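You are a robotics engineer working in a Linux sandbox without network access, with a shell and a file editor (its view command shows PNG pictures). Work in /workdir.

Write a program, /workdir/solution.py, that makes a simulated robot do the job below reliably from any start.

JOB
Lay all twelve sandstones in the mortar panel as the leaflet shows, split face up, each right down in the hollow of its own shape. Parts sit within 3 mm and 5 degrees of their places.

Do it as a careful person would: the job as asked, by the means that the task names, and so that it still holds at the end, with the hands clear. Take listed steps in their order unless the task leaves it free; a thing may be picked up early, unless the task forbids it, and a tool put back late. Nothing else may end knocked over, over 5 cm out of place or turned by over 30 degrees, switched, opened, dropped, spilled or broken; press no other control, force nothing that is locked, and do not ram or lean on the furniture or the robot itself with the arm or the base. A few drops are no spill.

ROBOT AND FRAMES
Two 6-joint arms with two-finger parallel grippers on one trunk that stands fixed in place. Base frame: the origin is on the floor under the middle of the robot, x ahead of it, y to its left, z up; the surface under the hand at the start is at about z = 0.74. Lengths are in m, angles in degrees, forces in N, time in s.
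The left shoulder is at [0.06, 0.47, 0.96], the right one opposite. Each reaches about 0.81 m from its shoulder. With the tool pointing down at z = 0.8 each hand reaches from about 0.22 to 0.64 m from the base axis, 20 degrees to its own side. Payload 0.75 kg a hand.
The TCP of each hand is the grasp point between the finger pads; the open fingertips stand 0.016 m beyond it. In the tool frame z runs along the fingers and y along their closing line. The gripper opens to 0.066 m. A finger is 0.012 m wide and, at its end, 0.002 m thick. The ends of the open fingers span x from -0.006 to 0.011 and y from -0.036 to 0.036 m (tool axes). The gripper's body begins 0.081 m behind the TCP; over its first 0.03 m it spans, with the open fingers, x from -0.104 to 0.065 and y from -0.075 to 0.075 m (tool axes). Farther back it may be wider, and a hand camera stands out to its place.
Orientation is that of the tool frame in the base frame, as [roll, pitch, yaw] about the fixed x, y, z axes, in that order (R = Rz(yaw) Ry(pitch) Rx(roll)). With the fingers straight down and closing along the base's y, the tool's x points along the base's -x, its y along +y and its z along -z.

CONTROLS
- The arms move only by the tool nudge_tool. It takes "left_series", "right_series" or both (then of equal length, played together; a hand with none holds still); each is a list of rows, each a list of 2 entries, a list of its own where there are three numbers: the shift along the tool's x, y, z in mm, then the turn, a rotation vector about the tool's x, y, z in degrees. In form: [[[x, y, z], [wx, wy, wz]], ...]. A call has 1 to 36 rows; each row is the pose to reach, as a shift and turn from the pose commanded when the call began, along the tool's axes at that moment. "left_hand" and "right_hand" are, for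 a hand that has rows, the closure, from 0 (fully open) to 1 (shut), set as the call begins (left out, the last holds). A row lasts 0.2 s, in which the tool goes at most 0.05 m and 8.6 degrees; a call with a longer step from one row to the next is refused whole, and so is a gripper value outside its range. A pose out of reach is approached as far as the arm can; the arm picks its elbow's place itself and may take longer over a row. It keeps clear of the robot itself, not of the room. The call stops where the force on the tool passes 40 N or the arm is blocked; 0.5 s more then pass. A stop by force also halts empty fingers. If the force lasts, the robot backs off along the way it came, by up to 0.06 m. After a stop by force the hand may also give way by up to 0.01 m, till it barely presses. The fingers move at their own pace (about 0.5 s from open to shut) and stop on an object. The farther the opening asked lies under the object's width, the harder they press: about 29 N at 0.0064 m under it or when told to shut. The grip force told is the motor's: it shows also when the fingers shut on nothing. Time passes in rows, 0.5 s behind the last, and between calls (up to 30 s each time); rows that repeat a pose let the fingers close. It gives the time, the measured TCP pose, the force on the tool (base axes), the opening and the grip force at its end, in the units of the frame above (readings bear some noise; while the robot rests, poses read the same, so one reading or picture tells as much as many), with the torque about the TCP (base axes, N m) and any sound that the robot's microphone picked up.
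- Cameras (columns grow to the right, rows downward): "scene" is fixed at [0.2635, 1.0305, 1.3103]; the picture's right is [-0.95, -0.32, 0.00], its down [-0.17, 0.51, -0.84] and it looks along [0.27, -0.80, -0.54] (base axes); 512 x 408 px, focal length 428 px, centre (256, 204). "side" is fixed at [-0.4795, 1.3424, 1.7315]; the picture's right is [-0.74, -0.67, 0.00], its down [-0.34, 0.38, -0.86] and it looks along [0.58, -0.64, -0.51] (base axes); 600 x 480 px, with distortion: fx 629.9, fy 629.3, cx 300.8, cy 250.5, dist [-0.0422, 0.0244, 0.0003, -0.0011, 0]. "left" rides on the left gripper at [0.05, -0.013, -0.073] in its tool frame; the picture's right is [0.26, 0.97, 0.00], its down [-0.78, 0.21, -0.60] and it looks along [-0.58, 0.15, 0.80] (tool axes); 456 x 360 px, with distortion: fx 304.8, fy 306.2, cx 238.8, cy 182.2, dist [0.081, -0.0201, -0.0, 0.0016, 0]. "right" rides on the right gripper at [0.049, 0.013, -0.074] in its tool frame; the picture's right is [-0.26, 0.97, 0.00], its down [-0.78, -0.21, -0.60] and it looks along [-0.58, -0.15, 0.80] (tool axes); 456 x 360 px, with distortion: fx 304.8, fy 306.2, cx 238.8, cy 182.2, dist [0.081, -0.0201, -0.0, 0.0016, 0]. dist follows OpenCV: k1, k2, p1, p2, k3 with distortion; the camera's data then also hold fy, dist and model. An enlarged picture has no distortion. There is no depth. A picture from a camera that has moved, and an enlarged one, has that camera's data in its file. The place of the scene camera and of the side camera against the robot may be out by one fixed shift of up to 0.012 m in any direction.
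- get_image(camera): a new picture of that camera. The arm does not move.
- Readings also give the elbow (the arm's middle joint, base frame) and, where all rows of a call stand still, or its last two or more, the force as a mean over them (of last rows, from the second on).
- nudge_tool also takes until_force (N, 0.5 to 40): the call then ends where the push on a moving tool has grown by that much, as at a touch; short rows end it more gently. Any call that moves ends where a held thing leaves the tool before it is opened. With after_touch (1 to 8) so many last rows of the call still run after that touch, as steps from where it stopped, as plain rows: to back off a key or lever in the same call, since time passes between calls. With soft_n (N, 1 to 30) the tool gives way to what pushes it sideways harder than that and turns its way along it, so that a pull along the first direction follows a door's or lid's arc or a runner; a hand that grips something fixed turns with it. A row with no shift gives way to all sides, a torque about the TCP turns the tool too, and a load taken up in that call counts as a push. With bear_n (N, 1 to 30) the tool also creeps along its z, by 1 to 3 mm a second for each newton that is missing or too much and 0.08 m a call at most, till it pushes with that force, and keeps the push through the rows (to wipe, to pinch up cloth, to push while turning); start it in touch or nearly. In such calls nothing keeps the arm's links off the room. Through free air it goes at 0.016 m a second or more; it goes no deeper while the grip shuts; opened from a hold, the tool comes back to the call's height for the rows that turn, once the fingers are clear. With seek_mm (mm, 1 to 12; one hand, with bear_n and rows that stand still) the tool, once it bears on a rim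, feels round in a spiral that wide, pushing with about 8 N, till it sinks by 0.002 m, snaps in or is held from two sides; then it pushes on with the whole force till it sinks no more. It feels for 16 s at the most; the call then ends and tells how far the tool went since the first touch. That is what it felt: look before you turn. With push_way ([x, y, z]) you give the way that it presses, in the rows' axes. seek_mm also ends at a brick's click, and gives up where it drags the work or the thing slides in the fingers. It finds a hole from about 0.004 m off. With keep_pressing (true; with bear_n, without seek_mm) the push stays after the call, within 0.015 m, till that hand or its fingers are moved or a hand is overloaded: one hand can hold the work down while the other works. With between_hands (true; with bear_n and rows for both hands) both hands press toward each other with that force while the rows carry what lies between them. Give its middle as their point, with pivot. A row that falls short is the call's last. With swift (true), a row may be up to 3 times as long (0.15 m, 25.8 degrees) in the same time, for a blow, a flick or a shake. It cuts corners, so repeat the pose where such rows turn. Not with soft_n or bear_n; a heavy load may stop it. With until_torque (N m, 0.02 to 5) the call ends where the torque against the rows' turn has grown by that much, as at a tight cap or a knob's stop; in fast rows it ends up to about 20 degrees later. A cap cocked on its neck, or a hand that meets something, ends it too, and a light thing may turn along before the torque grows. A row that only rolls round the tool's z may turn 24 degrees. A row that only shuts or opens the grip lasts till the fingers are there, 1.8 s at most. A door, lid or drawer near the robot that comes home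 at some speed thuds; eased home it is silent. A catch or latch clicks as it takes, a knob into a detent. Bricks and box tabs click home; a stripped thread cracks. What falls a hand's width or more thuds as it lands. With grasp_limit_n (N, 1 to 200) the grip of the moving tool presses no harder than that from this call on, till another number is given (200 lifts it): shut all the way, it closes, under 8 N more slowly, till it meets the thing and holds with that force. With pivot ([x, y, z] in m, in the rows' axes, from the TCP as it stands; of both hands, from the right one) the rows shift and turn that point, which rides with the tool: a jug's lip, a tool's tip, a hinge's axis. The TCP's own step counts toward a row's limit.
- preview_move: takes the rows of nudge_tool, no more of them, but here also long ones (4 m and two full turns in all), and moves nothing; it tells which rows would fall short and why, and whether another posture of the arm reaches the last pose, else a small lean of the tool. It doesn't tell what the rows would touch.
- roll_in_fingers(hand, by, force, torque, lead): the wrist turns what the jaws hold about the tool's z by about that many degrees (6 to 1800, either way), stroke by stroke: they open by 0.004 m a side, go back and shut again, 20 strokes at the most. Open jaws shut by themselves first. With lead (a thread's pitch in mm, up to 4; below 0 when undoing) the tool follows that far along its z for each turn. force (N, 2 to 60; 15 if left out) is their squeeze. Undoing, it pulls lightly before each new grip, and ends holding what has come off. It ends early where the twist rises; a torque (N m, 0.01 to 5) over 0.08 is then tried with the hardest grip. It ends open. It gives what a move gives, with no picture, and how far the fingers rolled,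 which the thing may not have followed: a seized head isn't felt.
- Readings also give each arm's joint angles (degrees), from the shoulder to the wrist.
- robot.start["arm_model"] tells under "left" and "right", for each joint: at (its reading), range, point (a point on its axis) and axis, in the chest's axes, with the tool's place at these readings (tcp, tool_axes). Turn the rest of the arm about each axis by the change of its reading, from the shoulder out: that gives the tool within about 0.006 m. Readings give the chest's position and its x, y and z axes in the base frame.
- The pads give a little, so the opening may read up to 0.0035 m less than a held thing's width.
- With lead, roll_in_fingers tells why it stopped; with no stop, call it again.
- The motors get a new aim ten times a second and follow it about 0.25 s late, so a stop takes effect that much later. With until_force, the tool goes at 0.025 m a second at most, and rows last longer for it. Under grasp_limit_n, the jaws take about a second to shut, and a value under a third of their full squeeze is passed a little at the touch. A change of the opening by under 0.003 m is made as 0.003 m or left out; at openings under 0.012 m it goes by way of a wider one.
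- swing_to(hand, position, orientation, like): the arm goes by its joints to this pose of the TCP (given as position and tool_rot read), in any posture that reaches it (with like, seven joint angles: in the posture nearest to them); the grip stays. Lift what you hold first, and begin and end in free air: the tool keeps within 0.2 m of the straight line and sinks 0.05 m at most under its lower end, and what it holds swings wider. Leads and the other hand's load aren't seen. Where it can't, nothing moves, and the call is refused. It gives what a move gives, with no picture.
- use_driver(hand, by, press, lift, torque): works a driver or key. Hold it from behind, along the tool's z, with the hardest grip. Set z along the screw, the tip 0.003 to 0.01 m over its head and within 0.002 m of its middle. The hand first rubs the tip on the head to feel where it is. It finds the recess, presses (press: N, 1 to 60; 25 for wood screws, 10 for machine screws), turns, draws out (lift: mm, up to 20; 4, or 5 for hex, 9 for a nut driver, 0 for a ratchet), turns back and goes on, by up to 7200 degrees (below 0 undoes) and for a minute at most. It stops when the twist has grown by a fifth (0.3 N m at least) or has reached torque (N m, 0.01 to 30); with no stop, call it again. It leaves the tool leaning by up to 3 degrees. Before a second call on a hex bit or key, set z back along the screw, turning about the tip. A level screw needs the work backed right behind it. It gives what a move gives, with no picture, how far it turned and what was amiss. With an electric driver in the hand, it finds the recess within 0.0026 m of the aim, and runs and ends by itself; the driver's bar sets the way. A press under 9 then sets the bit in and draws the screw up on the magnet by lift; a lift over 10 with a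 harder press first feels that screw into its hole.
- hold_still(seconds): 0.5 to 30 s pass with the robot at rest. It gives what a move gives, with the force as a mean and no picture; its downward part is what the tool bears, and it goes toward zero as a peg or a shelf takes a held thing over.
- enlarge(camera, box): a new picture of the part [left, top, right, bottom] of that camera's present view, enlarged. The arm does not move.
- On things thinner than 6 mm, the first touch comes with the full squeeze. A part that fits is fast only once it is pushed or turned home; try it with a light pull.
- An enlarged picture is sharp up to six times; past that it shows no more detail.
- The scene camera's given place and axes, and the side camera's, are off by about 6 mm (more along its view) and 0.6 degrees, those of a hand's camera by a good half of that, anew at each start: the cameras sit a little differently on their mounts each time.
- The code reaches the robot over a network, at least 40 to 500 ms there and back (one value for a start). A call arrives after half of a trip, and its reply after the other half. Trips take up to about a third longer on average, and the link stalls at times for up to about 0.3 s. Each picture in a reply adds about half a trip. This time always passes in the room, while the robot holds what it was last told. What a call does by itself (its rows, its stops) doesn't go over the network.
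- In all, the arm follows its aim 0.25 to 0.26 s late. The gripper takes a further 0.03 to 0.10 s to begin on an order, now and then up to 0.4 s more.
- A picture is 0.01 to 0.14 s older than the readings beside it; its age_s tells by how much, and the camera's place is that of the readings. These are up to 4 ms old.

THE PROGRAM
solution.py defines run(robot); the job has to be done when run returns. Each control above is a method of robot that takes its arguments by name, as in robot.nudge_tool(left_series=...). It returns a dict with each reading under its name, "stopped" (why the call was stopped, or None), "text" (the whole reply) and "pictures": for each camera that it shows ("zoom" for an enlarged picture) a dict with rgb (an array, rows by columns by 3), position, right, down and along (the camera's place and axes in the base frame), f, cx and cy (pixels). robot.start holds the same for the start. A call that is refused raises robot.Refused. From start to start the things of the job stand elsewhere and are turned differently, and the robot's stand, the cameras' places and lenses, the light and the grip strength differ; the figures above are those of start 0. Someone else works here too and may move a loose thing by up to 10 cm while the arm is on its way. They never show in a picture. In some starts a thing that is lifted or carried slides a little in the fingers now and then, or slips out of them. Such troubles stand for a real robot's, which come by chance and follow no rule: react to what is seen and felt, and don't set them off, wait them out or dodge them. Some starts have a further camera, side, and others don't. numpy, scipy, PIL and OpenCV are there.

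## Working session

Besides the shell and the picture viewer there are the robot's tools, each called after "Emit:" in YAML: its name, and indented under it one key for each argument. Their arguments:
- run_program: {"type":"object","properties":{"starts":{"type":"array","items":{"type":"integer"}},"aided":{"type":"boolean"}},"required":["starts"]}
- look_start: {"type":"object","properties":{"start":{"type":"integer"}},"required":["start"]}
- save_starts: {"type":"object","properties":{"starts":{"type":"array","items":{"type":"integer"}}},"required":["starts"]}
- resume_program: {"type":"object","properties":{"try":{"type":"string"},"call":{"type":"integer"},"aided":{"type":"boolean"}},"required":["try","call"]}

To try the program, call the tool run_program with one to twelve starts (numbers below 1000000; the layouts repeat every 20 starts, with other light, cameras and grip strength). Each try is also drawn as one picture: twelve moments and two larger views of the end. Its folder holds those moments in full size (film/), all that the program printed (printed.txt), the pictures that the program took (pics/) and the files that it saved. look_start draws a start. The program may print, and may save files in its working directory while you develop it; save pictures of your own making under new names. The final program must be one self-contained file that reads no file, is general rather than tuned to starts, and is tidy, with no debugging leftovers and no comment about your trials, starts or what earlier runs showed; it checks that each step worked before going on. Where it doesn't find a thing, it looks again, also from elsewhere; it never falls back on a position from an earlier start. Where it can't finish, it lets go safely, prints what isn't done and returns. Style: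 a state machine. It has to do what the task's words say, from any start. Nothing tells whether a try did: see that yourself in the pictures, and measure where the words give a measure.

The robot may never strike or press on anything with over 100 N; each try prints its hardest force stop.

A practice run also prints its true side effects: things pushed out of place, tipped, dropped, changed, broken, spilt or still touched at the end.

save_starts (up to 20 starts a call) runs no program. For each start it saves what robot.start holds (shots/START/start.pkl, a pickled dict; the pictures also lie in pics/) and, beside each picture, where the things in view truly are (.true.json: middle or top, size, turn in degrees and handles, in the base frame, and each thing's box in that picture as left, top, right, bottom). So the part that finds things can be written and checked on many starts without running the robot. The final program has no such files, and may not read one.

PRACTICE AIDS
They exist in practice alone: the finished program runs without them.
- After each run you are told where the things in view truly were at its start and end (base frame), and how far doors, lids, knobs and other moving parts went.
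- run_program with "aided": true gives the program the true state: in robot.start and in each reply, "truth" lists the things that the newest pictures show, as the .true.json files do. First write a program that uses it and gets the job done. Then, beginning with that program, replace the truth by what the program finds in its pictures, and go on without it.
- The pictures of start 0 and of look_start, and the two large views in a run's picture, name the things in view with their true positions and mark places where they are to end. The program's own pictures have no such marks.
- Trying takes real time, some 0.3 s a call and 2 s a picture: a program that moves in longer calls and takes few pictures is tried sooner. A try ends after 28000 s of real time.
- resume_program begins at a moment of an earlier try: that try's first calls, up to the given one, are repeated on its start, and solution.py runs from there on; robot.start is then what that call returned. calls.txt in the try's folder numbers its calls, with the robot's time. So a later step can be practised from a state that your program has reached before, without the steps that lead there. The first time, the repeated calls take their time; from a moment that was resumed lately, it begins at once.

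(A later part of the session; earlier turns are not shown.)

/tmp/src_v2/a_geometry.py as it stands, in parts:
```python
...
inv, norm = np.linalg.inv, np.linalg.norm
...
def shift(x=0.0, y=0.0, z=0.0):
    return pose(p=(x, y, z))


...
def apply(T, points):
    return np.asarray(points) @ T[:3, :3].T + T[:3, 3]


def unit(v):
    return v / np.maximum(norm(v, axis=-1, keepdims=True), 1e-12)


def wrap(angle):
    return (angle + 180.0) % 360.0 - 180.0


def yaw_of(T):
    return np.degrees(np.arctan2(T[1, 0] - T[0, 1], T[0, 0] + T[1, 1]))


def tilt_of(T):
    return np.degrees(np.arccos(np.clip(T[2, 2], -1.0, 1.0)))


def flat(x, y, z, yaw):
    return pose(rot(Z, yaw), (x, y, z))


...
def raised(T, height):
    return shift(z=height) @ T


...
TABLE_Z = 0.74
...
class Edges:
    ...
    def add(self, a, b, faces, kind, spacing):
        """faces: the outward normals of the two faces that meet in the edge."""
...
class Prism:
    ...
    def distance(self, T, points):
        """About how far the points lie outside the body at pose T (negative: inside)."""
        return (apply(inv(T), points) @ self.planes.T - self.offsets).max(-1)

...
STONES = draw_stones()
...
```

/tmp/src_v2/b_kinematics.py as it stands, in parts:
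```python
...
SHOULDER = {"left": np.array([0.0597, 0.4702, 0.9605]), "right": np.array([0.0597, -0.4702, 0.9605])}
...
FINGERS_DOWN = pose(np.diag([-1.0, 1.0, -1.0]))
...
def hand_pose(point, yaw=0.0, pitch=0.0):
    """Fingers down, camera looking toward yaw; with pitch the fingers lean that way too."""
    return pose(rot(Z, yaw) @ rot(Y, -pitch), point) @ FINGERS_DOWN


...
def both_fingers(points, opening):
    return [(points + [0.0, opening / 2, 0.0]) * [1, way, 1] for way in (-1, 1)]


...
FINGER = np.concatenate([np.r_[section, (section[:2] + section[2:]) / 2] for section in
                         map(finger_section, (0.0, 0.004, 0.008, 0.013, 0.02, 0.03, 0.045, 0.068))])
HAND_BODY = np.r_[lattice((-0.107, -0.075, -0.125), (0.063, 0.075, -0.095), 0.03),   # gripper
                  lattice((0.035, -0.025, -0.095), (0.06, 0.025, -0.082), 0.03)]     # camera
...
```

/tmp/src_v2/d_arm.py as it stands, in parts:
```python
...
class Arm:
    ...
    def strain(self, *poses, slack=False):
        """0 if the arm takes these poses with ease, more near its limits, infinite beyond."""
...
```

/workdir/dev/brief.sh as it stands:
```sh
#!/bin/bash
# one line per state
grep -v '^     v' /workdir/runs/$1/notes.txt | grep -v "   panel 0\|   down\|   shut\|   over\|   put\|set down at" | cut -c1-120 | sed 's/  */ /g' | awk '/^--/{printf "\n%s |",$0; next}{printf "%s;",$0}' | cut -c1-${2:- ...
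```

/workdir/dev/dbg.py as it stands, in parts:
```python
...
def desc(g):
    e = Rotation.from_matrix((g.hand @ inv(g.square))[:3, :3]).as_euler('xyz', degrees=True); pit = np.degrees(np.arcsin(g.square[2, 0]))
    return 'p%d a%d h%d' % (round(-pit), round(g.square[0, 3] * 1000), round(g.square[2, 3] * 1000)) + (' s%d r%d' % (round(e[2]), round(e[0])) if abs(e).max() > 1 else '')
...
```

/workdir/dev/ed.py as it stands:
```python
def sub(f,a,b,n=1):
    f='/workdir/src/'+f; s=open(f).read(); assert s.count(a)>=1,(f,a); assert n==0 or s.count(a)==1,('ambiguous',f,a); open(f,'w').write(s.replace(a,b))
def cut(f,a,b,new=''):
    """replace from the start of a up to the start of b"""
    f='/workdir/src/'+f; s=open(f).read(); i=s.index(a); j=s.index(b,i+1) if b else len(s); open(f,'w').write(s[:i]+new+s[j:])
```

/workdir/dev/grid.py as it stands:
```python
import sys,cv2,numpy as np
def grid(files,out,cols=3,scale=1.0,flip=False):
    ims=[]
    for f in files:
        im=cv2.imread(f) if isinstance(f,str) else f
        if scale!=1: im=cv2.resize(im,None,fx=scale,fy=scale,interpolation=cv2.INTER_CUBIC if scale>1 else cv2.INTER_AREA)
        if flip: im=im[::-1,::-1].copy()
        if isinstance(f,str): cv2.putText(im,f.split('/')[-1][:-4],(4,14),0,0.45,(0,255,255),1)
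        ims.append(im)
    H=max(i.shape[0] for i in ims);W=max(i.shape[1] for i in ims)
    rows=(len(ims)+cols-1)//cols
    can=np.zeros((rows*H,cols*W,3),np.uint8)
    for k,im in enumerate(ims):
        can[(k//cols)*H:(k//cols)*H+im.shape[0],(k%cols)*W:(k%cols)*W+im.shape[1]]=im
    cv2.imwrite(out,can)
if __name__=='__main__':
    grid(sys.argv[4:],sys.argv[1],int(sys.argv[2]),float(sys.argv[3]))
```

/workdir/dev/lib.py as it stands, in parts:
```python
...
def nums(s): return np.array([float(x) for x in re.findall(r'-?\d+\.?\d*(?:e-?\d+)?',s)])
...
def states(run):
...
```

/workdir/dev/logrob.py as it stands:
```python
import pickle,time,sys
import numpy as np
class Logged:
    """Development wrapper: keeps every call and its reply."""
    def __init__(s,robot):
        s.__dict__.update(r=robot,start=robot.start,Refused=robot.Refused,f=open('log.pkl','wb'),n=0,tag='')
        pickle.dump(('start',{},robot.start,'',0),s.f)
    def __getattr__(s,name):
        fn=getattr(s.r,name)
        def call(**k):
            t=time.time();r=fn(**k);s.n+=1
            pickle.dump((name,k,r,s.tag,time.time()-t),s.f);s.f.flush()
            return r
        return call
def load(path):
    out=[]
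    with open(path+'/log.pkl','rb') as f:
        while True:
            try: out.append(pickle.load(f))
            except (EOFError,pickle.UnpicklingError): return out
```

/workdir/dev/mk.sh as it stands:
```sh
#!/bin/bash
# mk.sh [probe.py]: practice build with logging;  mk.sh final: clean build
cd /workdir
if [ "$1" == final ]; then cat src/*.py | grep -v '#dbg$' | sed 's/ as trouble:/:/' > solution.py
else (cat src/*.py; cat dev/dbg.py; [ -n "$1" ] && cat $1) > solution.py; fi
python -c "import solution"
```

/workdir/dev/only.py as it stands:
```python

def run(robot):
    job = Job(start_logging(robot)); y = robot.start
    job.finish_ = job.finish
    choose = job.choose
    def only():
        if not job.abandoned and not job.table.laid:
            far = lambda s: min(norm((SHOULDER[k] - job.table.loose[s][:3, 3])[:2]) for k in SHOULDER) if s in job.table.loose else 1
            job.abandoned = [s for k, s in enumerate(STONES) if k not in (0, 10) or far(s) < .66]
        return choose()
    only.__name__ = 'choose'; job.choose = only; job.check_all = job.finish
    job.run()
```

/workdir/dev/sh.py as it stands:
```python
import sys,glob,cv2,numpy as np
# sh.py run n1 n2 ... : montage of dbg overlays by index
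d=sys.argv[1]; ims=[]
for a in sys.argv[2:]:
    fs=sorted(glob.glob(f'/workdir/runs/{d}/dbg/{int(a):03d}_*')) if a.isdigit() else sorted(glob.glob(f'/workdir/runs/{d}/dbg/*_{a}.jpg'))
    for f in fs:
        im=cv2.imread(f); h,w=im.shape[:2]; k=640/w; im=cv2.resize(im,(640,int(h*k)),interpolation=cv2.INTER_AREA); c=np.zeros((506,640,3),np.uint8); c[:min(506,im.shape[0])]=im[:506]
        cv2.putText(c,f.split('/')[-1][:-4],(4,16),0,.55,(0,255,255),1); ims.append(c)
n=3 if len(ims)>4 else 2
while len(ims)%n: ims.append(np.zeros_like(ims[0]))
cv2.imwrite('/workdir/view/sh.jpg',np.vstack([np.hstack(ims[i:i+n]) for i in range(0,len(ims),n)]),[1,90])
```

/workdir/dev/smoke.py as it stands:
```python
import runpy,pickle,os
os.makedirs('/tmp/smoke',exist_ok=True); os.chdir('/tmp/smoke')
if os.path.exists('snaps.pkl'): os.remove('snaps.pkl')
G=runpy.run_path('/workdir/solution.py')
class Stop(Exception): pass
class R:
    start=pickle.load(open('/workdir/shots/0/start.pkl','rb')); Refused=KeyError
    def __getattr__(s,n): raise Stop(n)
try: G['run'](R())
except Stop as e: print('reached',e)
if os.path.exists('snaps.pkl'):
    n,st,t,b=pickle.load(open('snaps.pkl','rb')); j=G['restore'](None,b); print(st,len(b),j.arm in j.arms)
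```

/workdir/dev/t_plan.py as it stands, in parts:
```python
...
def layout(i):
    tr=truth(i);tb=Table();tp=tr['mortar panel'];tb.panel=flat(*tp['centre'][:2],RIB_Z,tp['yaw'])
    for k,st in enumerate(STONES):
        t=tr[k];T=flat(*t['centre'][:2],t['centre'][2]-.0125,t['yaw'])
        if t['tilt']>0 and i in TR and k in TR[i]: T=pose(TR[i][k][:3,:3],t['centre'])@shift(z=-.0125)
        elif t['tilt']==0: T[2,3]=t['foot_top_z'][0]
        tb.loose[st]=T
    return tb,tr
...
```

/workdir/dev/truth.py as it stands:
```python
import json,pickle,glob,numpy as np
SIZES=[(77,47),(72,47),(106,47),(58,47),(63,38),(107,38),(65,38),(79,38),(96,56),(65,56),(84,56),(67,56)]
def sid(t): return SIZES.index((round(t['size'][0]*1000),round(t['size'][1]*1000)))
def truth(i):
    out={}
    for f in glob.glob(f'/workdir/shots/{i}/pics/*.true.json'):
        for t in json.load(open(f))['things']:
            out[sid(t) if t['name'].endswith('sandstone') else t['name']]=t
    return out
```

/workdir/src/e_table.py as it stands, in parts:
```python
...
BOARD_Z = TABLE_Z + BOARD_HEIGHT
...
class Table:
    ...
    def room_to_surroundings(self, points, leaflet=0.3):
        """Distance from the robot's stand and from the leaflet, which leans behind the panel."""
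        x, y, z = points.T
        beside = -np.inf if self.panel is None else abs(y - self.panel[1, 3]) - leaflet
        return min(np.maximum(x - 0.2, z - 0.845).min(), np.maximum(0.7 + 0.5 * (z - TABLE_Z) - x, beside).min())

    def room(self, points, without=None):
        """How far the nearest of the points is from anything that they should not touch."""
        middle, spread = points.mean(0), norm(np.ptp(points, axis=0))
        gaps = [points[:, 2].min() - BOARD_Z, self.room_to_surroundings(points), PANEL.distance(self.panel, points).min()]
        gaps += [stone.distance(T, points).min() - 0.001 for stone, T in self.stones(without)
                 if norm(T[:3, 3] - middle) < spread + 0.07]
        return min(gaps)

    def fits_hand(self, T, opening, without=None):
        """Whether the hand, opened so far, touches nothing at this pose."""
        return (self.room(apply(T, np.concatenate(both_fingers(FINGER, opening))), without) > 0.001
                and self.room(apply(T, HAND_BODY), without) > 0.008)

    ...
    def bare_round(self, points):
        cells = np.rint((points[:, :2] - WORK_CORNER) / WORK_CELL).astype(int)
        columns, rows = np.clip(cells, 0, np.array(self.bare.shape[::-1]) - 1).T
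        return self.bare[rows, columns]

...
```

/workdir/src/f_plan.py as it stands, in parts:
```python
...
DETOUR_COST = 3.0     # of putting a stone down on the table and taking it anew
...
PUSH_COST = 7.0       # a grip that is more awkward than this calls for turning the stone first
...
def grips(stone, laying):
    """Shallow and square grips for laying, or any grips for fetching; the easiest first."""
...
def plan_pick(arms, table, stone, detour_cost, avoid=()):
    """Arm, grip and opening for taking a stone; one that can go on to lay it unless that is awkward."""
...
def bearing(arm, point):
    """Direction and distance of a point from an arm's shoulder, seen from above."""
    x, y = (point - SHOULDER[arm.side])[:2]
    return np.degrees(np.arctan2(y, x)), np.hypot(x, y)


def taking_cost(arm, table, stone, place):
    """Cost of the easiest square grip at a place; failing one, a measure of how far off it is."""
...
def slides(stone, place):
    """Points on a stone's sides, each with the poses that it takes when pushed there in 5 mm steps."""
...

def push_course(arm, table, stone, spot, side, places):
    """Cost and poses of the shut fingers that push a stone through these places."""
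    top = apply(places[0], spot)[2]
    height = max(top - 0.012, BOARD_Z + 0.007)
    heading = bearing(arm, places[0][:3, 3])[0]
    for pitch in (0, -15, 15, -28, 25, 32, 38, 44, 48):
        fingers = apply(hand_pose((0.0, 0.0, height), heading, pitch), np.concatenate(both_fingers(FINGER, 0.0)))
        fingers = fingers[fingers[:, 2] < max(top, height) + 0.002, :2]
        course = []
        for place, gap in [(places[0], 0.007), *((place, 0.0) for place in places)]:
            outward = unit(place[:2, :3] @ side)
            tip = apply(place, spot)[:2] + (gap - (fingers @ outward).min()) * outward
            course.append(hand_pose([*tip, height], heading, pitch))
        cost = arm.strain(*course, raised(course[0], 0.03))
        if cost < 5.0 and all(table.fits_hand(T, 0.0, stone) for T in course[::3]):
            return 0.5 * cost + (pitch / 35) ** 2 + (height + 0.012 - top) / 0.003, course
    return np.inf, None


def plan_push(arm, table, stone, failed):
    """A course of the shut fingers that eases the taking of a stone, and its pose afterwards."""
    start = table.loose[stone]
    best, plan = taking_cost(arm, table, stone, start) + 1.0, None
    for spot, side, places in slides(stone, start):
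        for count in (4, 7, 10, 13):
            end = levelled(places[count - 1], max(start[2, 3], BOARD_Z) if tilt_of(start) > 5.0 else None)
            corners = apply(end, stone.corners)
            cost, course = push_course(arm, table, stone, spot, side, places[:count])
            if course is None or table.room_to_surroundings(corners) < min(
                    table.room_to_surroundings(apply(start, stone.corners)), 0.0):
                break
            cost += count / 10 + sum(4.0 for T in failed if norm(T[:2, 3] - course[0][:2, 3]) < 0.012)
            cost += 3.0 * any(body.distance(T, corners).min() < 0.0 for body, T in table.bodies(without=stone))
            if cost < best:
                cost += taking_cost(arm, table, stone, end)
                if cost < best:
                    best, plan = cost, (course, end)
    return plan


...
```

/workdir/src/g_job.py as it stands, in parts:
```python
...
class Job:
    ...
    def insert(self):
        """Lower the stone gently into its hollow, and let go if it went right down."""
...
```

```bash
cd /workdir/dev && cat > t_push.py <<'E'
from t_plan import *
import lib
def why(i,k,T=None):
    tb,tr=layout(i); tb.bare=np.ones((250,120)); st=STONES[k]
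    if T is not None: tb.loose[st]=T
    for j in range(k): del tb.loose[STONES[j]]
    P=tb.loose[st]; arm=min(A,key=lambda a:norm(SHOULDER[a.side]-P[:3,3]))
    print(i,k,P[:3,3],'now',taking_cost(arm,tb,st,P))
    for spot,side,places in slides(st,P):
        o=[]
        for c in (4,7,10,13):
            cost,course=push_course(arm,tb,st,spot,side,places[:c]); o.append('%.1f/%.1f'%(cost,taking_cost(arm,tb,st,places[c-1])))
        w=apply(P,spot); print('  r %.0f'%(1000*bearing(arm,w)[1]),'n %.0f'%wrap(np.degrees(np.arctan2(*(P[:2,:3]@side)[::-1]))-bearing(arm,w)[0]),'turn %.0f'%wrap(yaw_of(places[-1])-yaw_of(P)),o)
if __name__=='__main__':
    why(14,0); why(5,0); why(6,0,flat(.716,-.097,.74,-178))
E
python t_push.py
```

```text
14 0 [ 0.68 -0.16  0.75] now 18.35368634923801
  r 681 n 151 turn -66 ['inf/17.2', 'inf/5.3', 'inf/3.3', 'inf/3.1']
  r 671 n 153 turn -13 ['1.5/19.7', '1.2/20.9', '1.7/22.2', 'inf/23.4']
  r 661 n 155 turn 63 ['0.6/21.5', '0.9/23.2', '1.8/22.4', 'inf/21.6']
  r 666 n -126 turn -25 ['0.6/18.6', '1.0/19.1', '0.9/19.7', '1.5/20.4']
  r 675 n -125 turn 34 ['0.9/20.3', '1.5/22.1', '1.5/23.6', '2.2/24.1']
  r 685 n -125 turn 64 ['1.7/20.9', '2.0/22.1', 'inf/20.3', 'inf/18.1']
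  r 700 n -23 turn -66 ['inf/15.5', 'inf/2.6', 'inf/2.1', 'inf/1.6']
  r 711 n -25 turn -13 ['inf/16.5', 'inf/16.1', 'inf/3.9', 'inf/15.1']
  r 722 n -27 turn 66 ['inf/19.5', 'inf/19.4', 'inf/17.3', 'inf/3.8']
  r 717 n 62 turn -48 ['inf/16.2', 'inf/3.8', 'inf/1.6', 'inf/1.0']
  r 707 n 61 turn 3 ['inf/17.8', 'inf/17.5', 'inf/17.7', 'inf/17.9']
  r 697 n 61 turn 51 ['1.6/19.5', '1.6/20.7', '1.6/19.1', '1.7/17.9']
5 0 [ 0.63 -0.07  0.75] now 18.641611315035284
  r 686 n 149 turn -66 ['inf/17.4', 'inf/5.3', 'inf/3.3', 'inf/3.3']
  r 675 n 151 turn -13 ['inf/19.9', 'inf/21.2', 'inf/22.4', 'inf/23.6']
  r 665 n 153 turn 63 ['0.7/21.8', '0.9/23.9', '1.8/23.2', 'inf/22.3']
  r 669 n -128 turn -25 ['inf/19.0', 'inf/19.5', 'inf/20.1', 'inf/20.9']
  r 678 n -127 turn 34 ['inf/20.6', 'inf/22.4', 'inf/24.0', 'inf/25.0']
  r 688 n -127 turn 64 ['inf/21.2', 'inf/22.9', 'inf/21.1', 'inf/19.0']
  r 703 n -25 turn -66 ['inf/15.8', 'inf/2.7', 'inf/1.8', 'inf/1.7']
  r 714 n -27 turn -13 ['inf/16.6', 'inf/15.8', 'inf/15.3', 'inf/14.8']
  r 727 n -29 turn 66 ['inf/19.8', 'inf/19.6', 'inf/17.5', 'inf/5.5']
  r 722 n 60 turn -48 ['inf/16.4', 'inf/5.0', 'inf/6.2', 'inf/11.1']
  r 712 n 60 turn 3 ['inf/18.0', 'inf/17.4', 'inf/17.5', 'inf/17.7']
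  r 702 n 59 turn 51 ['2.0/19.7', '2.0/21.2', '2.0/19.7', '2.0/18.5']
6 0 [ 0.72 -0.1   0.74] now 21.826636349517948
  r 788 n 62 turn -66 ['inf/23.3', 'inf/24.6', 'inf/25.7', 'inf/26.1']
  r 769 n 61 turn -13 ['inf/21.2', 'inf/20.6', 'inf/19.9', 'inf/19.1']
  r 750 n 60 turn 63 ['inf/19.3', 'inf/18.5', 'inf/20.8', 'inf/23.4']
  r 732 n 138 turn -25 ['inf/23.9', 'inf/25.8', 'inf/27.6', 'inf/29.2']
  r 724 n 139 turn 34 ['inf/22.1', 'inf/22.5', 'inf/23.1', 'inf/25.6']
  r 716 n 140 turn 64 ['inf/20.8', 'inf/21.1', 'inf/24.3', 'inf/27.5']
  r 719 n -117 turn -66 ['inf/24.4', 'inf/27.1', 'inf/30.0', 'inf/31.7']
  r 742 n -116 turn -13 ['inf/23.2', 'inf/24.8', 'inf/26.4', 'inf/28.1']
  r 766 n -115 turn 66 ['inf/20.2', 'inf/19.4', 'inf/21.3', 'inf/22.8']
  r 782 n -26 turn -48 ['inf/22.0', 'inf/22.5', 'inf/23.2', 'inf/24.3']
  r 787 n -26 turn 3 ['inf/20.1', 'inf/18.5', 'inf/16.8', 'inf/5.5']
  r 793 n -27 turn 51 ['inf/18.9', 'inf/15.8', 'inf/4.7', 'inf/6.1']
```

```bash
cd /workdir/dev && python - <<'E'
from ed import *
cut('f_plan.py','def push_course(','def plan_push(','''def push_course(arm, table, stone, spot, side, places):
    """Cost and poses of the shut fingers that push a stone through these places."""
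    top, heading = apply(places[0], spot)[2], bearing(arm, places[0][:3, 3])[0]
    for depth, aside, pitch in itertools.product((0.012, 0.007), (0, -20, 20), (0, -15, 15, 25, 31, 36, 40, 44, 48)):
        upright = hand_pose((0.0, 0.0, max(top - depth, BOARD_Z + 0.007)), heading + aside, pitch)
        fingers = apply(upright, np.concatenate(both_fingers(FINGER, 0.0)))
        fingers = fingers[fingers[:, 2] < max(top, upright[2, 3]) + 0.002, :2]
        course = []
        for place, gap in [(places[0], 0.007), *((place, 0.0) for place in places)]:
            outward = unit(place[:2, :3] @ side)
            course.append(shift(*apply(place, spot)[:2] + (gap - (fingers @ outward).min()) * outward) @ upright)
        cost = arm.strain(*course[::3], course[-1], raised(course[0], 0.03))
        if cost < 5.0 and all(table.fits_hand(T, 0.0, stone) for T in (*course[::3], course[-1])):
            return 0.5 * cost + (pitch / 35) ** 2 + (upright[2, 3] + 0.012 - top) / 0.004, course
    return np.inf, None


''')
sub('f_plan.py','''            cost += 3.0 * any(body''','''            cost += 2.0 * ((table.bare_round(end[None, :3, 3])[0] > 0.0) != (end[2, 3] < TABLE_Z + 0.006))
            cost += 3.0 * any(body''')
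E
cat >> t_push.py <<'E'
def seq(i,k,T=None):
    tb,tr=layout(i); tb.bare=np.zeros((250,120)); st=STONES[k]
    if T is not None: tb.loose[st]=T
    for j in range(k): del tb.loose[STONES[j]]
    for att in range(3):
        t=time.time(); pp=plan_pick(A,tb,st,DETOUR_COST); P=tb.loose[st]; arm=min(A,key=lambda a:norm(SHOULDER[a.side]-P[:3,3]))
        print(i,k,P[:3,3]*1000,round(yaw_of(P)),pp and (desc(pp[1]),round(float(pp[1].cost),1)),'%.1fs'%(time.time()-t),end=' ')
        if pp and pp[1].cost<=PUSH_COST: print(); break
        t=time.time(); p=plan_push(arm,tb,st,[])
        print(p and (p[0][0][:3,3]*1000,p[0][-1][:3,3]*1000,round(tilt_of(p[0][0]@FINGERS_DOWN))),'%.1fs'%(time.time()-t))
        if not p: break
        tb.loose[st]=p[1]
E
python - <<'E'
from t_push import *
seq(14,0); seq(5,0); seq(18,10); seq(18,0); seq(6,0,flat(.716,-.097,.74,-178))
tb,tr=layout(6); st=STONES[0]; P=flat(.716,-.097,.74,-178); arm=A[1]
R=[]
for g in grips(st,False):
    h=P@g.hand
    if arm.strain(h,slack=True)<np.inf:
        f=apply(h,np.concatenate(both_fingers(FINGER,.066))); b=apply(h,HAND_BODY)
        R.append((g.cost,desc(g),arm.strain(h),round(1000*(f[:,2].min()-BOARD_Z)),round(1000*tb.room_to_surroundings(f)),round(1000*tb.room(b,st)),round(1000*st.distance(P,f).min())))
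for r in R[:14]: print(r)
E
```

```text
14 0 [ 675.  -156.   749.5] -89 ('p35 a6 s-16 r12', 13.8) 1.0s (array([ 720.91, -184.15,  769.1 ]), array([ 656.52, -192.34,  769.1 ]), 40) 0.2s
14 0 [ 656.96 -149.06  749.5 ] -139 ('p-30 a-6', 1.9) 0.0s 
5 0 [630. -73. 752.] -83 ('p35 a6 s-16 r12', 13.8) 0.4s (array([678.56, -96.2 , 771.6 ]), array([ 635.73, -112.85,  771.6 ]), 40) 0.3s
5 0 [616.98 -71.45 752.  ] -116 ('p35 a0', 2.1) 0.0s 
18 10 [ 660. -174.  752.] -74 None 1.1s (array([ 656.52, -118.87,  766.6 ]), array([ 710.54, -172.56,  766.6 ]), 40) 0.3s
18 10 [ 659.93 -207.85  752.  ] -135 ('p-24 a0', 1.0) 0.0s 
18 0 [598.  46. 752.] -107 ('p35 a0 s16 r12', 13.5) 0.4s (array([578.21,  -3.96, 766.6 ]), array([622.22,  45.94, 766.6 ]), 36) 0.4s
18 0 [611.06  99.57 752.  ] -73 ('p-30 a-6', 1.9) 0.0s 
6 0 [716. -97. 740.] -178 None 0.4s None 0.1s
```

```bash
cd /workdir && cat > dev/moves.py <<'E'
import sys,glob,os; sys.path.insert(0,'/workdir/dev')
from lib import *
for d in sorted(sum((glob.glob(f'/workdir/runs/{p}_*') for p in sys.argv[1:]),[])):
    run=os.path.basename(d); S=states(run); tr=truth(int(run[9:])%20); done=set(); lastk=None
    for s in S:
        for l in s['lines']:
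            if l.startswith('shut') or l.startswith('push'): done.add(s['k'])
            if l.startswith('found') and s['name'] in('inspect','search'):
                n=nums(l); k=int(n[0])
                if k in done or k not in tr: continue
                c=np.array(tr[k]['centre'][:2])*1000; dd=n[2:4]-c
                if norm(dd)>18:
                    done.add(k); r=min(norm(n[2:4]-1000*SHOULDER[a][:2]) for a in SHOULDER)
                    print(run,'t',s['t'],'cur',s['k'],'stone',k,c,'by',dd.round(),'|%.0f|'%norm(dd),'r %.0f'%r,'z',n[4],'dyaw %.0f'%wrap(n[5]-tr[k]['yaw']),'tilt',n[6])
E
python dev/moves.py 010 011 013
```

```text
010_start2 t 268 cur 0 stone 10 [ 616. -181.] by [-44. 475.] |477| r 542 z 759.0 dyaw -100 tilt 2.0
011_start1 t 393 cur 3 stone 3 [ 390. -109.] by [21.  3.] |21| r 506 z 751.3 dyaw -1 tilt 25.0
011_start14 t 240 cur 0 stone 0 [ 675. -156.] by [10. 22.] |24| r 710 z 735.2 dyaw -166 tilt 26.0
011_start14 t 728 cur 6 stone 6 [397. 564.] by [ 40. -48.] |63| r 381 z 752.4 dyaw 3 tilt 4.0
011_start5 t 1106 cur 10 stone 10 [ 651. -157.] by [-39.  54.] |67| r 663 z 751.0 dyaw 3 tilt 0.0
011_start6 t 258 cur 0 stone 0 [ 681. -155.] by [35. 58.] |68| r 755 z 740.6 dyaw -1 tilt 0.0
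011_start7 t 785 cur 4 stone 4 [ 517. -327.] by [25. 86.] |89| r 534 z 750.8 dyaw 12 tilt 6.0
```

```bash
cd /workdir && dev/mk.sh dev/only.py && python dev/smoke.py
```

```text
reached swing_to
start 1145 True
```

Emit:
run_program:
  starts: [18,14,5]

```text
start 18: the program ran to its end; ended at 704 s after 252 calls; force stops 0; side effects: none; picture: runs/014_start18/film.png
truly, at the start (base frame, m): mortar panel middle [0.457, 0.282, 0.753], turned -30.0 degrees; orange sandstone middle [0.41, -0.149, 0.764], turned 84.0 degrees; cream sandstone middle [0.521, 0.705, 0.764], turned 87.0 degrees; brown sandstone middle [0.66, -0.174, 0.765], turned -74.0 degrees; yellow sandstone middle [0.635, 0.748, 0.764], turned 160.0 degrees; beige sandstone middle [0.496, -0.158, 0.764], turned 91.0 degrees; red sandstone middle [0.53, 0.007, 0.765], turned -93.0 degrees; yellow sandstone middle [0.353, 0.693, 0.758], turned 19.0 degrees; cream sandstone middle [0.629, 0.53, 0.764], turned -18.0 degrees; brown sandstone middle [0.598, 0.046, 0.765], turned -107.0 degrees; yellow sandstone middle [0.39, 0.541, 0.764], turned -159.0 degrees; beige sandstone middle [0.467, 0.621, 0.764], turned -175.0 degrees; orange sandstone middle [0.438, 0.007, 0.765], turned -95.0 degrees; second stone board middle [0.53, -0.055, 0.746], turned -90.0 degrees; sandstone leaflet middle [0.795, 0.29, 0.873], turned -92.0 degrees; teal t-shirt middle [0.445, -0.348, 0.762], its own corners (two of the hem, then the upper outer ends) [[0.468, -0.399, 0.743], [0.439, -0.344, 0.742], [0.507, -0.316, 0.741], [0.33, -0.392, 0.741]], the middle of its top edge [0.41, -0.303, 0.742], 22% lying open
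truly, at the end (base frame, m): mortar panel middle [0.457, 0.282, 0.753], turned -30.0 degrees; orange sandstone middle [0.41, -0.149, 0.764], turned 84.0 degrees; cream sandstone middle [0.521, 0.705, 0.764], turned 87.0 degrees; brown sandstone middle [0.276, 0.188, 0.753], turned -56.0 degrees; yellow sandstone middle [0.635, 0.748, 0.764], turned 160.0 degrees; beige sandstone middle [0.496, -0.158, 0.764], turned 91.0 degrees; red sandstone middle [0.53, 0.008, 0.765], turned -93.0 degrees; yellow sandstone middle [0.353, 0.693, 0.758], turned 19.0 degrees; cream sandstone middle [0.629, 0.53, 0.764], turned -18.0 degrees; brown sandstone middle [0.383, 0.391, 0.766], turned -30.0 degrees; yellow sandstone middle [0.39, 0.541, 0.764], turned -159.0 degrees; beige sandstone middle [0.467, 0.621, 0.764], turned -175.0 degrees; orange sandstone middle [0.438, 0.008, 0.765], turned -95.0 degrees; teal t-shirt middle [0.445, -0.348, 0.762], its own corners (two of the hem, then the upper outer ends) [[0.468, -0.399, 0.743], [0.439, -0.344, 0.742], [0.507, -0.316, 0.741], [0.33, -0.392, 0.741]], the middle of its top edge [0.41, -0.303, 0.742], 22% lying open; first stone board middle [0.52, 0.643, 0.746], turned -90.0 degrees
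Not laid: yellow stone (row 1, place 2), beige stone (row 1, place 3), orange stone (row 1, place 4), beige stone (row 2, place 1), red stone (row 2, place 2), yellow stone (row 2, place 3), cream stone (row 2, place 4), orange stone (row 3, place 1), cream stone (row 3, place 2), brown stone (row 3, place 3), yellow stone (row 3, place 4)

start 14: the program ran to its end; ended at 276 s after 103 calls; force stops 0; side effects: none; picture: runs/014_start14/film.png
truly, at the start (base frame, m): mortar panel middle [0.5, 0.13, 0.753], turned -90.0 degrees; orange sandstone middle [0.383, -0.266, 0.764], turned 145.0 degrees; cream sandstone middle [0.53, 0.528, 0.764], turned 87.0 degrees; brown sandstone middle [0.626, -0.287, 0.765], turned 114.0 degrees; yellow sandstone middle [0.681, 0.552, 0.762], turned -117.0 degrees; beige sandstone middle [0.537, -0.302, 0.764], turned 19.0 degrees; red sandstone middle [0.574, -0.148, 0.765], turned 42.0 degrees; yellow sandstone middle [0.397, 0.564, 0.764], turned -118.0 degrees; cream sandstone middle [0.657, 0.413, 0.764], turned -16.0 degrees; brown sandstone middle [0.675, -0.156, 0.762], turned -89.0 degrees; yellow sandstone middle [0.389, 0.413, 0.764], turned -87.0 degrees; beige sandstone middle [0.516, 0.425, 0.764], turned -11.0 degrees; orange sandstone middle [0.403, -0.164, 0.765], turned -115.0 degrees; second stone board middle [0.523, -0.198, 0.746], turned -89.0 degrees; teal t-shirt middle [0.445, -0.498, 0.762], its own corners (two of the hem, then the upper outer ends) [[0.469, -0.548, 0.743], [0.44, -0.494, 0.742], [0.507, -0.465, 0.741], [0.33, -0.542, 0.741]], the middle of its top edge [0.41, -0.452, 0.742], 22% lying open
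truly, at the end (base frame, m): mortar panel middle [0.5, 0.13, 0.753], turned -90.0 degrees; orange sandstone middle [0.383, -0.266, 0.764], turned 145.0 degrees; cream sandstone middle [0.53, 0.528, 0.764], turned 87.0 degrees; brown sandstone middle [0.626, -0.287, 0.765], turned 114.0 degrees; yellow sandstone middle [0.681, 0.552, 0.762], turned -117.0 degrees; beige sandstone middle [0.537, -0.302, 0.764], turned 19.0 degrees; red sandstone middle [0.574, -0.148, 0.765], turned 42.0 degrees; yellow sandstone middle [0.397, 0.564, 0.764], turned -118.0 degrees; cream sandstone middle [0.657, 0.413, 0.764], turned -16.0 degrees; brown sandstone middle [0.701, -0.226, 0.753], turned -84.0 degrees; yellow sandstone middle [0.389, 0.413, 0.764], turned -87.0 degrees; beige sandstone middle [0.516, 0.425, 0.764], turned -11.0 degrees; orange sandstone middle [0.403, -0.164, 0.765], turned -115.0 degrees; teal t-shirt middle [0.445, -0.498, 0.762], its own corners (two of the hem, then the upper outer ends) [[0.469, -0.548, 0.743], [0.44, -0.494, 0.742], [0.507, -0.465, 0.741], [0.33, -0.542, 0.741]], the middle of its top edge [0.41, -0.452, 0.742], 22% lying open; first stone board middle [0.53, 0.465, 0.746], turned -90.0 degrees; second stone board middle [0.523, -0.198, 0.746], turned -89.0 degrees
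Not laid: brown stone (row 1, place 1), yellow stone (row 1, place 2), beige stone (row 1, place 3), orange stone (row 1, place 4), beige stone (row 2, place 1), red stone (row 2, place 2), yellow stone (row 2, place 3), cream stone (row 2, place 4), orange stone (row 3, place 1), cream stone (row 3, place 2), brown stone (row 3, place 3), yellow stone (row 3, place 4)

start 5: the program ran to its end; ended at 465 s after 185 calls; force stops 0; side effects: none; picture: runs/014_start5/film.png
truly, at the start (base frame, m): mortar panel middle [0.48, 0.217, 0.753], turned 174.0 degrees; orange sandstone middle [0.418, -0.209, 0.764], turned 51.0 degrees; cream sandstone middle [0.52, 0.573, 0.764], turned 90.0 degrees; brown sandstone middle [0.651, -0.157, 0.765], turned -179.0 degrees; yellow sandstone middle [0.634, 0.552, 0.764], turned 78.0 degrees; beige sandstone middle [0.533, -0.23, 0.764], turned -76.0 degrees; red sandstone middle [0.555, -0.071, 0.765], turned -90.0 degrees; yellow sandstone middle [0.415, 0.522, 0.764], turned -26.0 degrees; cream sandstone middle [0.596, 0.394, 0.764], turned -22.0 degrees; brown sandstone middle [0.63, -0.073, 0.765], turned -83.0 degrees; yellow sandstone middle [0.362, 0.422, 0.759], turned 42.0 degrees; beige sandstone middle [0.475, 0.43, 0.764], turned 1.0 degrees; orange sandstone middle [0.447, -0.083, 0.765], turned -92.0 degrees; second stone board middle [0.542, -0.14, 0.746], turned -87.0 degrees; teal t-shirt middle [0.445, -0.448, 0.762], its own corners (two of the hem, then the upper outer ends) [[0.468, -0.499, 0.743], [0.439, -0.444, 0.742], [0.507, -0.416, 0.741], [0.33, -0.492, 0.741]], the middle of its top edge [0.41, -0.403, 0.742], 22% lying open
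truly, at the end (base frame, m): mortar panel middle [0.48, 0.217, 0.753], turned 174.0 degrees; orange sandstone middle [0.418, -0.209, 0.764], turned 51.0 degrees; cream sandstone middle [0.52, 0.573, 0.764], turned 90.0 degrees; brown sandstone middle [0.441, 0.275, 0.766], turned 175.0 degrees; yellow sandstone middle [0.634, 0.552, 0.764], turned 78.0 degrees; beige sandstone middle [0.533, -0.23, 0.764], turned -76.0 degrees; red sandstone middle [0.555, -0.071, 0.765], turned -90.0 degrees; yellow sandstone middle [0.415, 0.522, 0.764], turned -26.0 degrees; cream sandstone middle [0.596, 0.394, 0.764], turned -22.0 degrees; brown sandstone middle [0.59, 0.147, 0.766], turned 174.0 degrees; yellow sandstone middle [0.362, 0.422, 0.759], turned 42.0 degrees; beige sandstone middle [0.475, 0.43, 0.764], turned 1.0 degrees; orange sandstone middle [0.447, -0.083, 0.765], turned -92.0 degrees; teal t-shirt middle [0.445, -0.448, 0.762], its own corners (two of the hem, then the upper outer ends) [[0.468, -0.499, 0.743], [0.439, -0.444, 0.742], [0.507, -0.416, 0.741], [0.33, -0.492, 0.741]], the middle of its top edge [0.41, -0.403, 0.742], 22% lying open; first stone board middle [0.523, 0.51, 0.746], turned -87.0 degrees
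Not laid: yellow stone (row 1, place 2), beige stone (row 1, place 3), orange stone (row 1, place 4), beige stone (row 2, place 1), red stone (row 2, place 2), yellow stone (row 2, place 3), cream stone (row 2, place 4), orange stone (row 3, place 1), cream stone (row 3, place 2), yellow stone (row 3, place 4)
```

```bash
cd /workdir && for s in 18 14 5; do dev/brief.sh 014_start$s 330 | sed -n '6,$p' | grep -v "align\|insert\|carry\|choose\|finish"; echo; done
```

```text
-- inspect 0 right t=147 | found 0 0.76 [597.9 44.9 748.8] yaw -108 tilt 1;
-- pick 0 left t=185 |
-- push 0 left t=185 | push [587.9 -10.8 768.4] [646.1 44.6 768.4] [-42.6 62.4 51.5 8.3 23.1 -12.2] to [598.4 81.8 748.8] -44.2746040; pushing [1.5 0.5 1.8] [-6.4, 5.9, 2.5]; pushed [-1.6 -5.2 7.5] [8.0, -7.2, 0.1];
-- inspect 0 left t=216 | found 0 0.73 [618.1 80.7 747.2] yaw -69 tilt 13;
-- pick 0 left t=231 | grip left p24 a-6 h17 cost 1.3 fetch 0.066 [-26.2 63.4 47.4 -36.1 47.1 60.8]; pre 0.82 0.74 52 col 1.8 [-0.8 0.9 0.6 -1. -0.4 -0.2]; hold 0.70 0.64 52 col 2.8 [-2.3 0.4 -0.7 1.7 -0.8 0.2] open -0.4;
-- set_down 0 left t=255 |!! stopped stopped in row 6 (left hand): the held thing left the tool; the commanded pose is now the measured one;!! trouble Interrupted('stopped in row 6 (left hand): the held thing left the tool; the commanded pose is now the measur;
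-- recover 0 left t=257 |!! lost the stone at [0.6 0.1 0.8];
-- search 0 left t=263 | found 5 0.84 [528.8 4.5 750.5] yaw -94 tilt 0; found 0 0.81 [612.3 90.3 744.3] yaw -62 tilt 11;
-- inspect 0 left t=277 | found 0 0.77 [609.3 90.9 745.1] yaw -63 tilt 11;
-- pick 0 left t=297 | grip left p-24 a-6 h17 cost 1.3 fetch 0.066 [ -25.6 63.1 47.2 -32.2 51.8 -129.7]; pre 0.89 0.89 43 col 1.3 [ 0. -0.1 -0. -0.3 0.4 1. ]; hold 0.87 0.85 26 col 2.1 [ 1.2 -0.4 0. -0.4 0.2 -0. ] open -0.2;
-- set_down 0 left t=322 | hold 0.87 0.86 26 col 0.6 [ 0.3 -0.6 0.2 -0.3 -0. -0.3] open -0.2;
-- pick 0 left t=349 | grip left p0 a0 h16 cost 0.0 lay 0.066 [ -1.3 36.3 94.8 -0.8 49.5 -62.6]; pre 0.88 0.84 42 col 1.3 [ 0. -0.1 -0.3 0.8 0.2 -0.6]; hold 0.84 0.83 35 col 2.1 [-0.2 0.3 -0. 0.2 0.1 -0.1] open -0.6;
-- check 0 left t=395 | seat 0 0.87 0.83 98 col 1.0 [-0.3 -0.5 -0.6 -0.1 -0.6 -0.7] top -0.4;
-- inspect 10 left t=404 | found 10 0.64 [ 656.1 -179.8 753. ] yaw -74 tilt 2;
-- pick 10 right t=424 |
-- push 10 right t=424 | push [ 716.8 -193.2 767.6] [ 639.9 -227. 767.6] [ 27.4 67.1 40.3 -23.6 35.3 30.8] to [ 630.1 -173.9 753. ] -1; pushing [0.4 1.3 2.9] [-5.3, -3.1, 1.5]; pushed [ 3.8 -4.5 3.3] [5.9, 1.7, -2.6];
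-- inspect 10 right t=456 | found 10 0.65 [ 638.2 -181.2 753. ] yaw -127 tilt 3;
-- pick 10 right t=468 | grip right p-24 a0 h12 cost 1.0 fetch 0.066 [ 23.4 59.1 51.4 14.8 48.4 137.3]; pre 0.89 0.89 50 col 2.6 [-0.1 0.1 0.8 2.4 1.7 -2.2]; hold 0.78 0.76 32 col 3.1 [-0.4 0.4 -0.4 -0.4 -0.3 -1.5] open -0.6;
-- set_down 10 right t=495 | hold 0.81 0.78 32 col 1.9 [-0.6 0.2 -0.3 -0.2 -0.4 -0.8] open -0.6;
-- pick 10 right t=515 | grip left p0 a0 h16 cost 0.0 lay 0.066 [-49.9 35.9 95.7 -0.8 49.1 39.1]; pre 0.39 0.27 46 col 8.6 [-0. 0. -1. -2.2 4.7 2.1];
-- inspect 10 left t=530 |
-- search 10 left t=539 | found 3 0.81 [446.2 -0.3 736.9] yaw -96 tilt 0; found 10 0.77 [296.7 179.8 736.8] yaw -88 tilt 0;
-- inspect 10 left t=551 | found 10 0.80 [297. 179.3 737.3] yaw -87 tilt 0;
-- pick 10 left t=565 |
-- push 10 left t=565 | push [334.9 211.5 759. ] [292.3 217.6 759. ] [-42.6 26.3 113.8 -0.8 40.6 7.4] to [284.2 175.6 737.3] -56.0851771; pushing [-1. 1.5 -0.5] [0.1, 0.1, 1.6]; pushed [ 3.4 -0.1 2.3] [4.7, -2.0, -0.6];
-- inspect 10 left t=594 | found 10 0.80 [278.9 176.9 737.3] yaw -67 tilt 0;
-- pick 10 left t=606 |
-- push 10 left t=606 | push [310.6 133.3 759. ] [314.7 158.5 759. ] [-52.6 31.7 103. -0.8 45.9 -0.2] to [276. 185.8 737.3] -52.0958212; pushing [ 0.2 0.8 -0. ] [-0.8, 0.2, 1.1]; pushed [-0.7 -2.4 2.3] [3.3, -4.8, -1.4];
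-- inspect 10 left t=635 | found 10 0.78 [278.8 187.4 737.3] yaw -57 tilt 0;
-- pick 10 left t=647 |
-- push 10 left t=647 |
-- pick 10 left t=647 |
-- push 10 left t=647 |
-- pick 10 left t=647 |
-- push 10 left t=647 |
-- pick 10 left t=647 |
-- inspect 10 left t=647 | found 10 0.81 [278.7 187.6 737.3] yaw -57 tilt 0;
-- pick 10 left t=677 |
-- inspect 10 left t=677 | found 10 0.80 [279.3 187.6 737.7] yaw -57 tilt 2;
-- pick 10 left t=694 |
-- abandon 10 left t=694 |

-- inspect 0 right t=152 | found 0 0.56 [ 676.6 -148.4 741.2] yaw -88 tilt 0;
-- pick 0 right t=180 |
-- push 0 right t=180 |
-- pick 0 right t=180 |
-- push 0 right t=180 |
-- pick 0 right t=180 |
-- push 0 right t=180 |
-- pick 0 right t=180 |
-- push 0 right t=180 |
-- pick 0 right t=180 |
-- push 0 right t=180 |
-- pick 0 right t=180 |
-- push 0 right t=180 |
-- pick 0 right t=180 |
-- inspect 0 right t=180 |
-- search 0 right t=205 | found 10 0.78 [ 630.3 -284.4 752.4] yaw 115 tilt 0; found 0 0.70 [ 704.2 -221.7 739.6] yaw -85 tilt 3; found 5 0.64 [ 577.6 -143.9 751.5] yaw 42 tilt 0;
-- inspect 0 right t=221 | found 0 0.64 [ 704.9 -219.7 734.4] yaw -83 tilt 0;
-- pick 0 right t=241 |
-- inspect 0 right t=241 | found 0 0.66 [ 705. -219.8 734.8] yaw -83 tilt 0;
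-- pick 0 right t=264 |
-- abandon 0 right t=264 |

-- inspect 0 right t=162 | found 0 0.71 [629.8 -73.5 753.4] yaw -83 tilt 3;
-- pick 0 right t=182 |
-- push 0 right t=182 | push [678.2 -97. 773. ] [ 635.2 -113.4 773. ] [30.4 66.9 39.6 5.9 32.3 -8.6] to [616.7 -71.9 753.4] -116.383257110; pushing [1.2 0.5 2.7] [-5.8, -2.8, 1.7]; pushed [ 3.9 -2. 2.8] [10.1, 4.8, -1.2];
-- inspect 0 right t=209 | found 0 0.63 [612.7 -77.8 751.7] yaw -105 tilt 4;
-- pick 0 right t=227 | grip right p40 a-18 h17 cost 5.5 fetch 0.05499999999999999 [ 28.9 64.5 46.1 40.5 41.4 -71.4]; pre 0.77 0.62 32 col 3.2 [-0.8 -0.3 0.8 0.6 1.9 -1.2]; hold 0.79 0.78 30 col 4.1 [-3.2 -0.3 -0. 1.5 -1.3 2.6] open -0.2;
-- set_down 0 right t=250 | hold 0.69 0.67 33 col 2.7 [-1.1 0.3 0.6 -1.2 -0.3 -0.9] open -0.5;
-- pick 0 right t=268 | grip left p-16 a0 h16 cost 0.4 lay 0.066 [-60.7 42.2 85.2 22.8 45.4 107.8]; pre 0.88 0.88 41 col 1.4 [-0.1 0. -0.9 -1.5 3.8 -1. ]; hold 0.81 0.79 33 col 2.9 [ 0.5 0.3 -0.3 -0.7 0.4 -0.7] open -0.5;
-- check 0 left t=317 | seat 0 0.81 0.78 100 col 1.3 [ 0.3 0.7 -0.4 0.4 -0.4 -1.4] top -0.8;
-- inspect 10 left t=327 | found 10 0.68 [ 649. -162.4 752.6] yaw -179 tilt 1;
-- pick 10 right t=348 | grip right p-24 a6 h17 cost 1.3 fetch 0.066 [ 31.9 62. 44.6 -14.4 52. -143.1]; pre 0.90 0.89 39 col 1.3 [-0. -0. -0.4 0.6 -1.7 -0.3]; hold 0.84 0.84 26 col 3.0 [-0.7 -0.1 -0. 1.2 -0.3 -0.3] open -0.5;
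-- set_down 10 right t=375 | hold 0.71 0.71 27 col 2.7 [-0.4 2. 0.2 0.2 -0. -0.7] open -0.5;
-- pick 10 right t=395 | grip left p0 a0 h16 cost 0.0 lay 0.066 [-58.2 48.8 69.9 3.7 60.8 -56.8]; pre 0.86 0.81 42 col 1.3 [ 0. 0.1 -1.6 -0.3 1.5 -1.3]; hold 0.81 0.78 35 col 2.7 [-0.2 -0.1 -0.5 -0.3 -0.4 -0.9] open -0.5;
-- check 10 left t=450 | seat 10 0.85 0.83 102 col 1.0 [-2.1 0.2 0.4 -0.6 0.1 -1.7] top -0.5;
```

```bash
cd /workdir && ls runs/014_start14/dbg | tr '\n' ' '; grep -A14 -m1 "^-- survey" runs/014_start14/notes.txt | grep -c found; python dev/sh.py 014_start14 0 1 2 9 10 11
```

```text
000_bare.jpg 001_found_v31.jpg 002_found_v30.jpg 003_found_v37.jpg 004_found_v38.jpg 005_found_v40.jpg 006_found_v39.jpg 2
```

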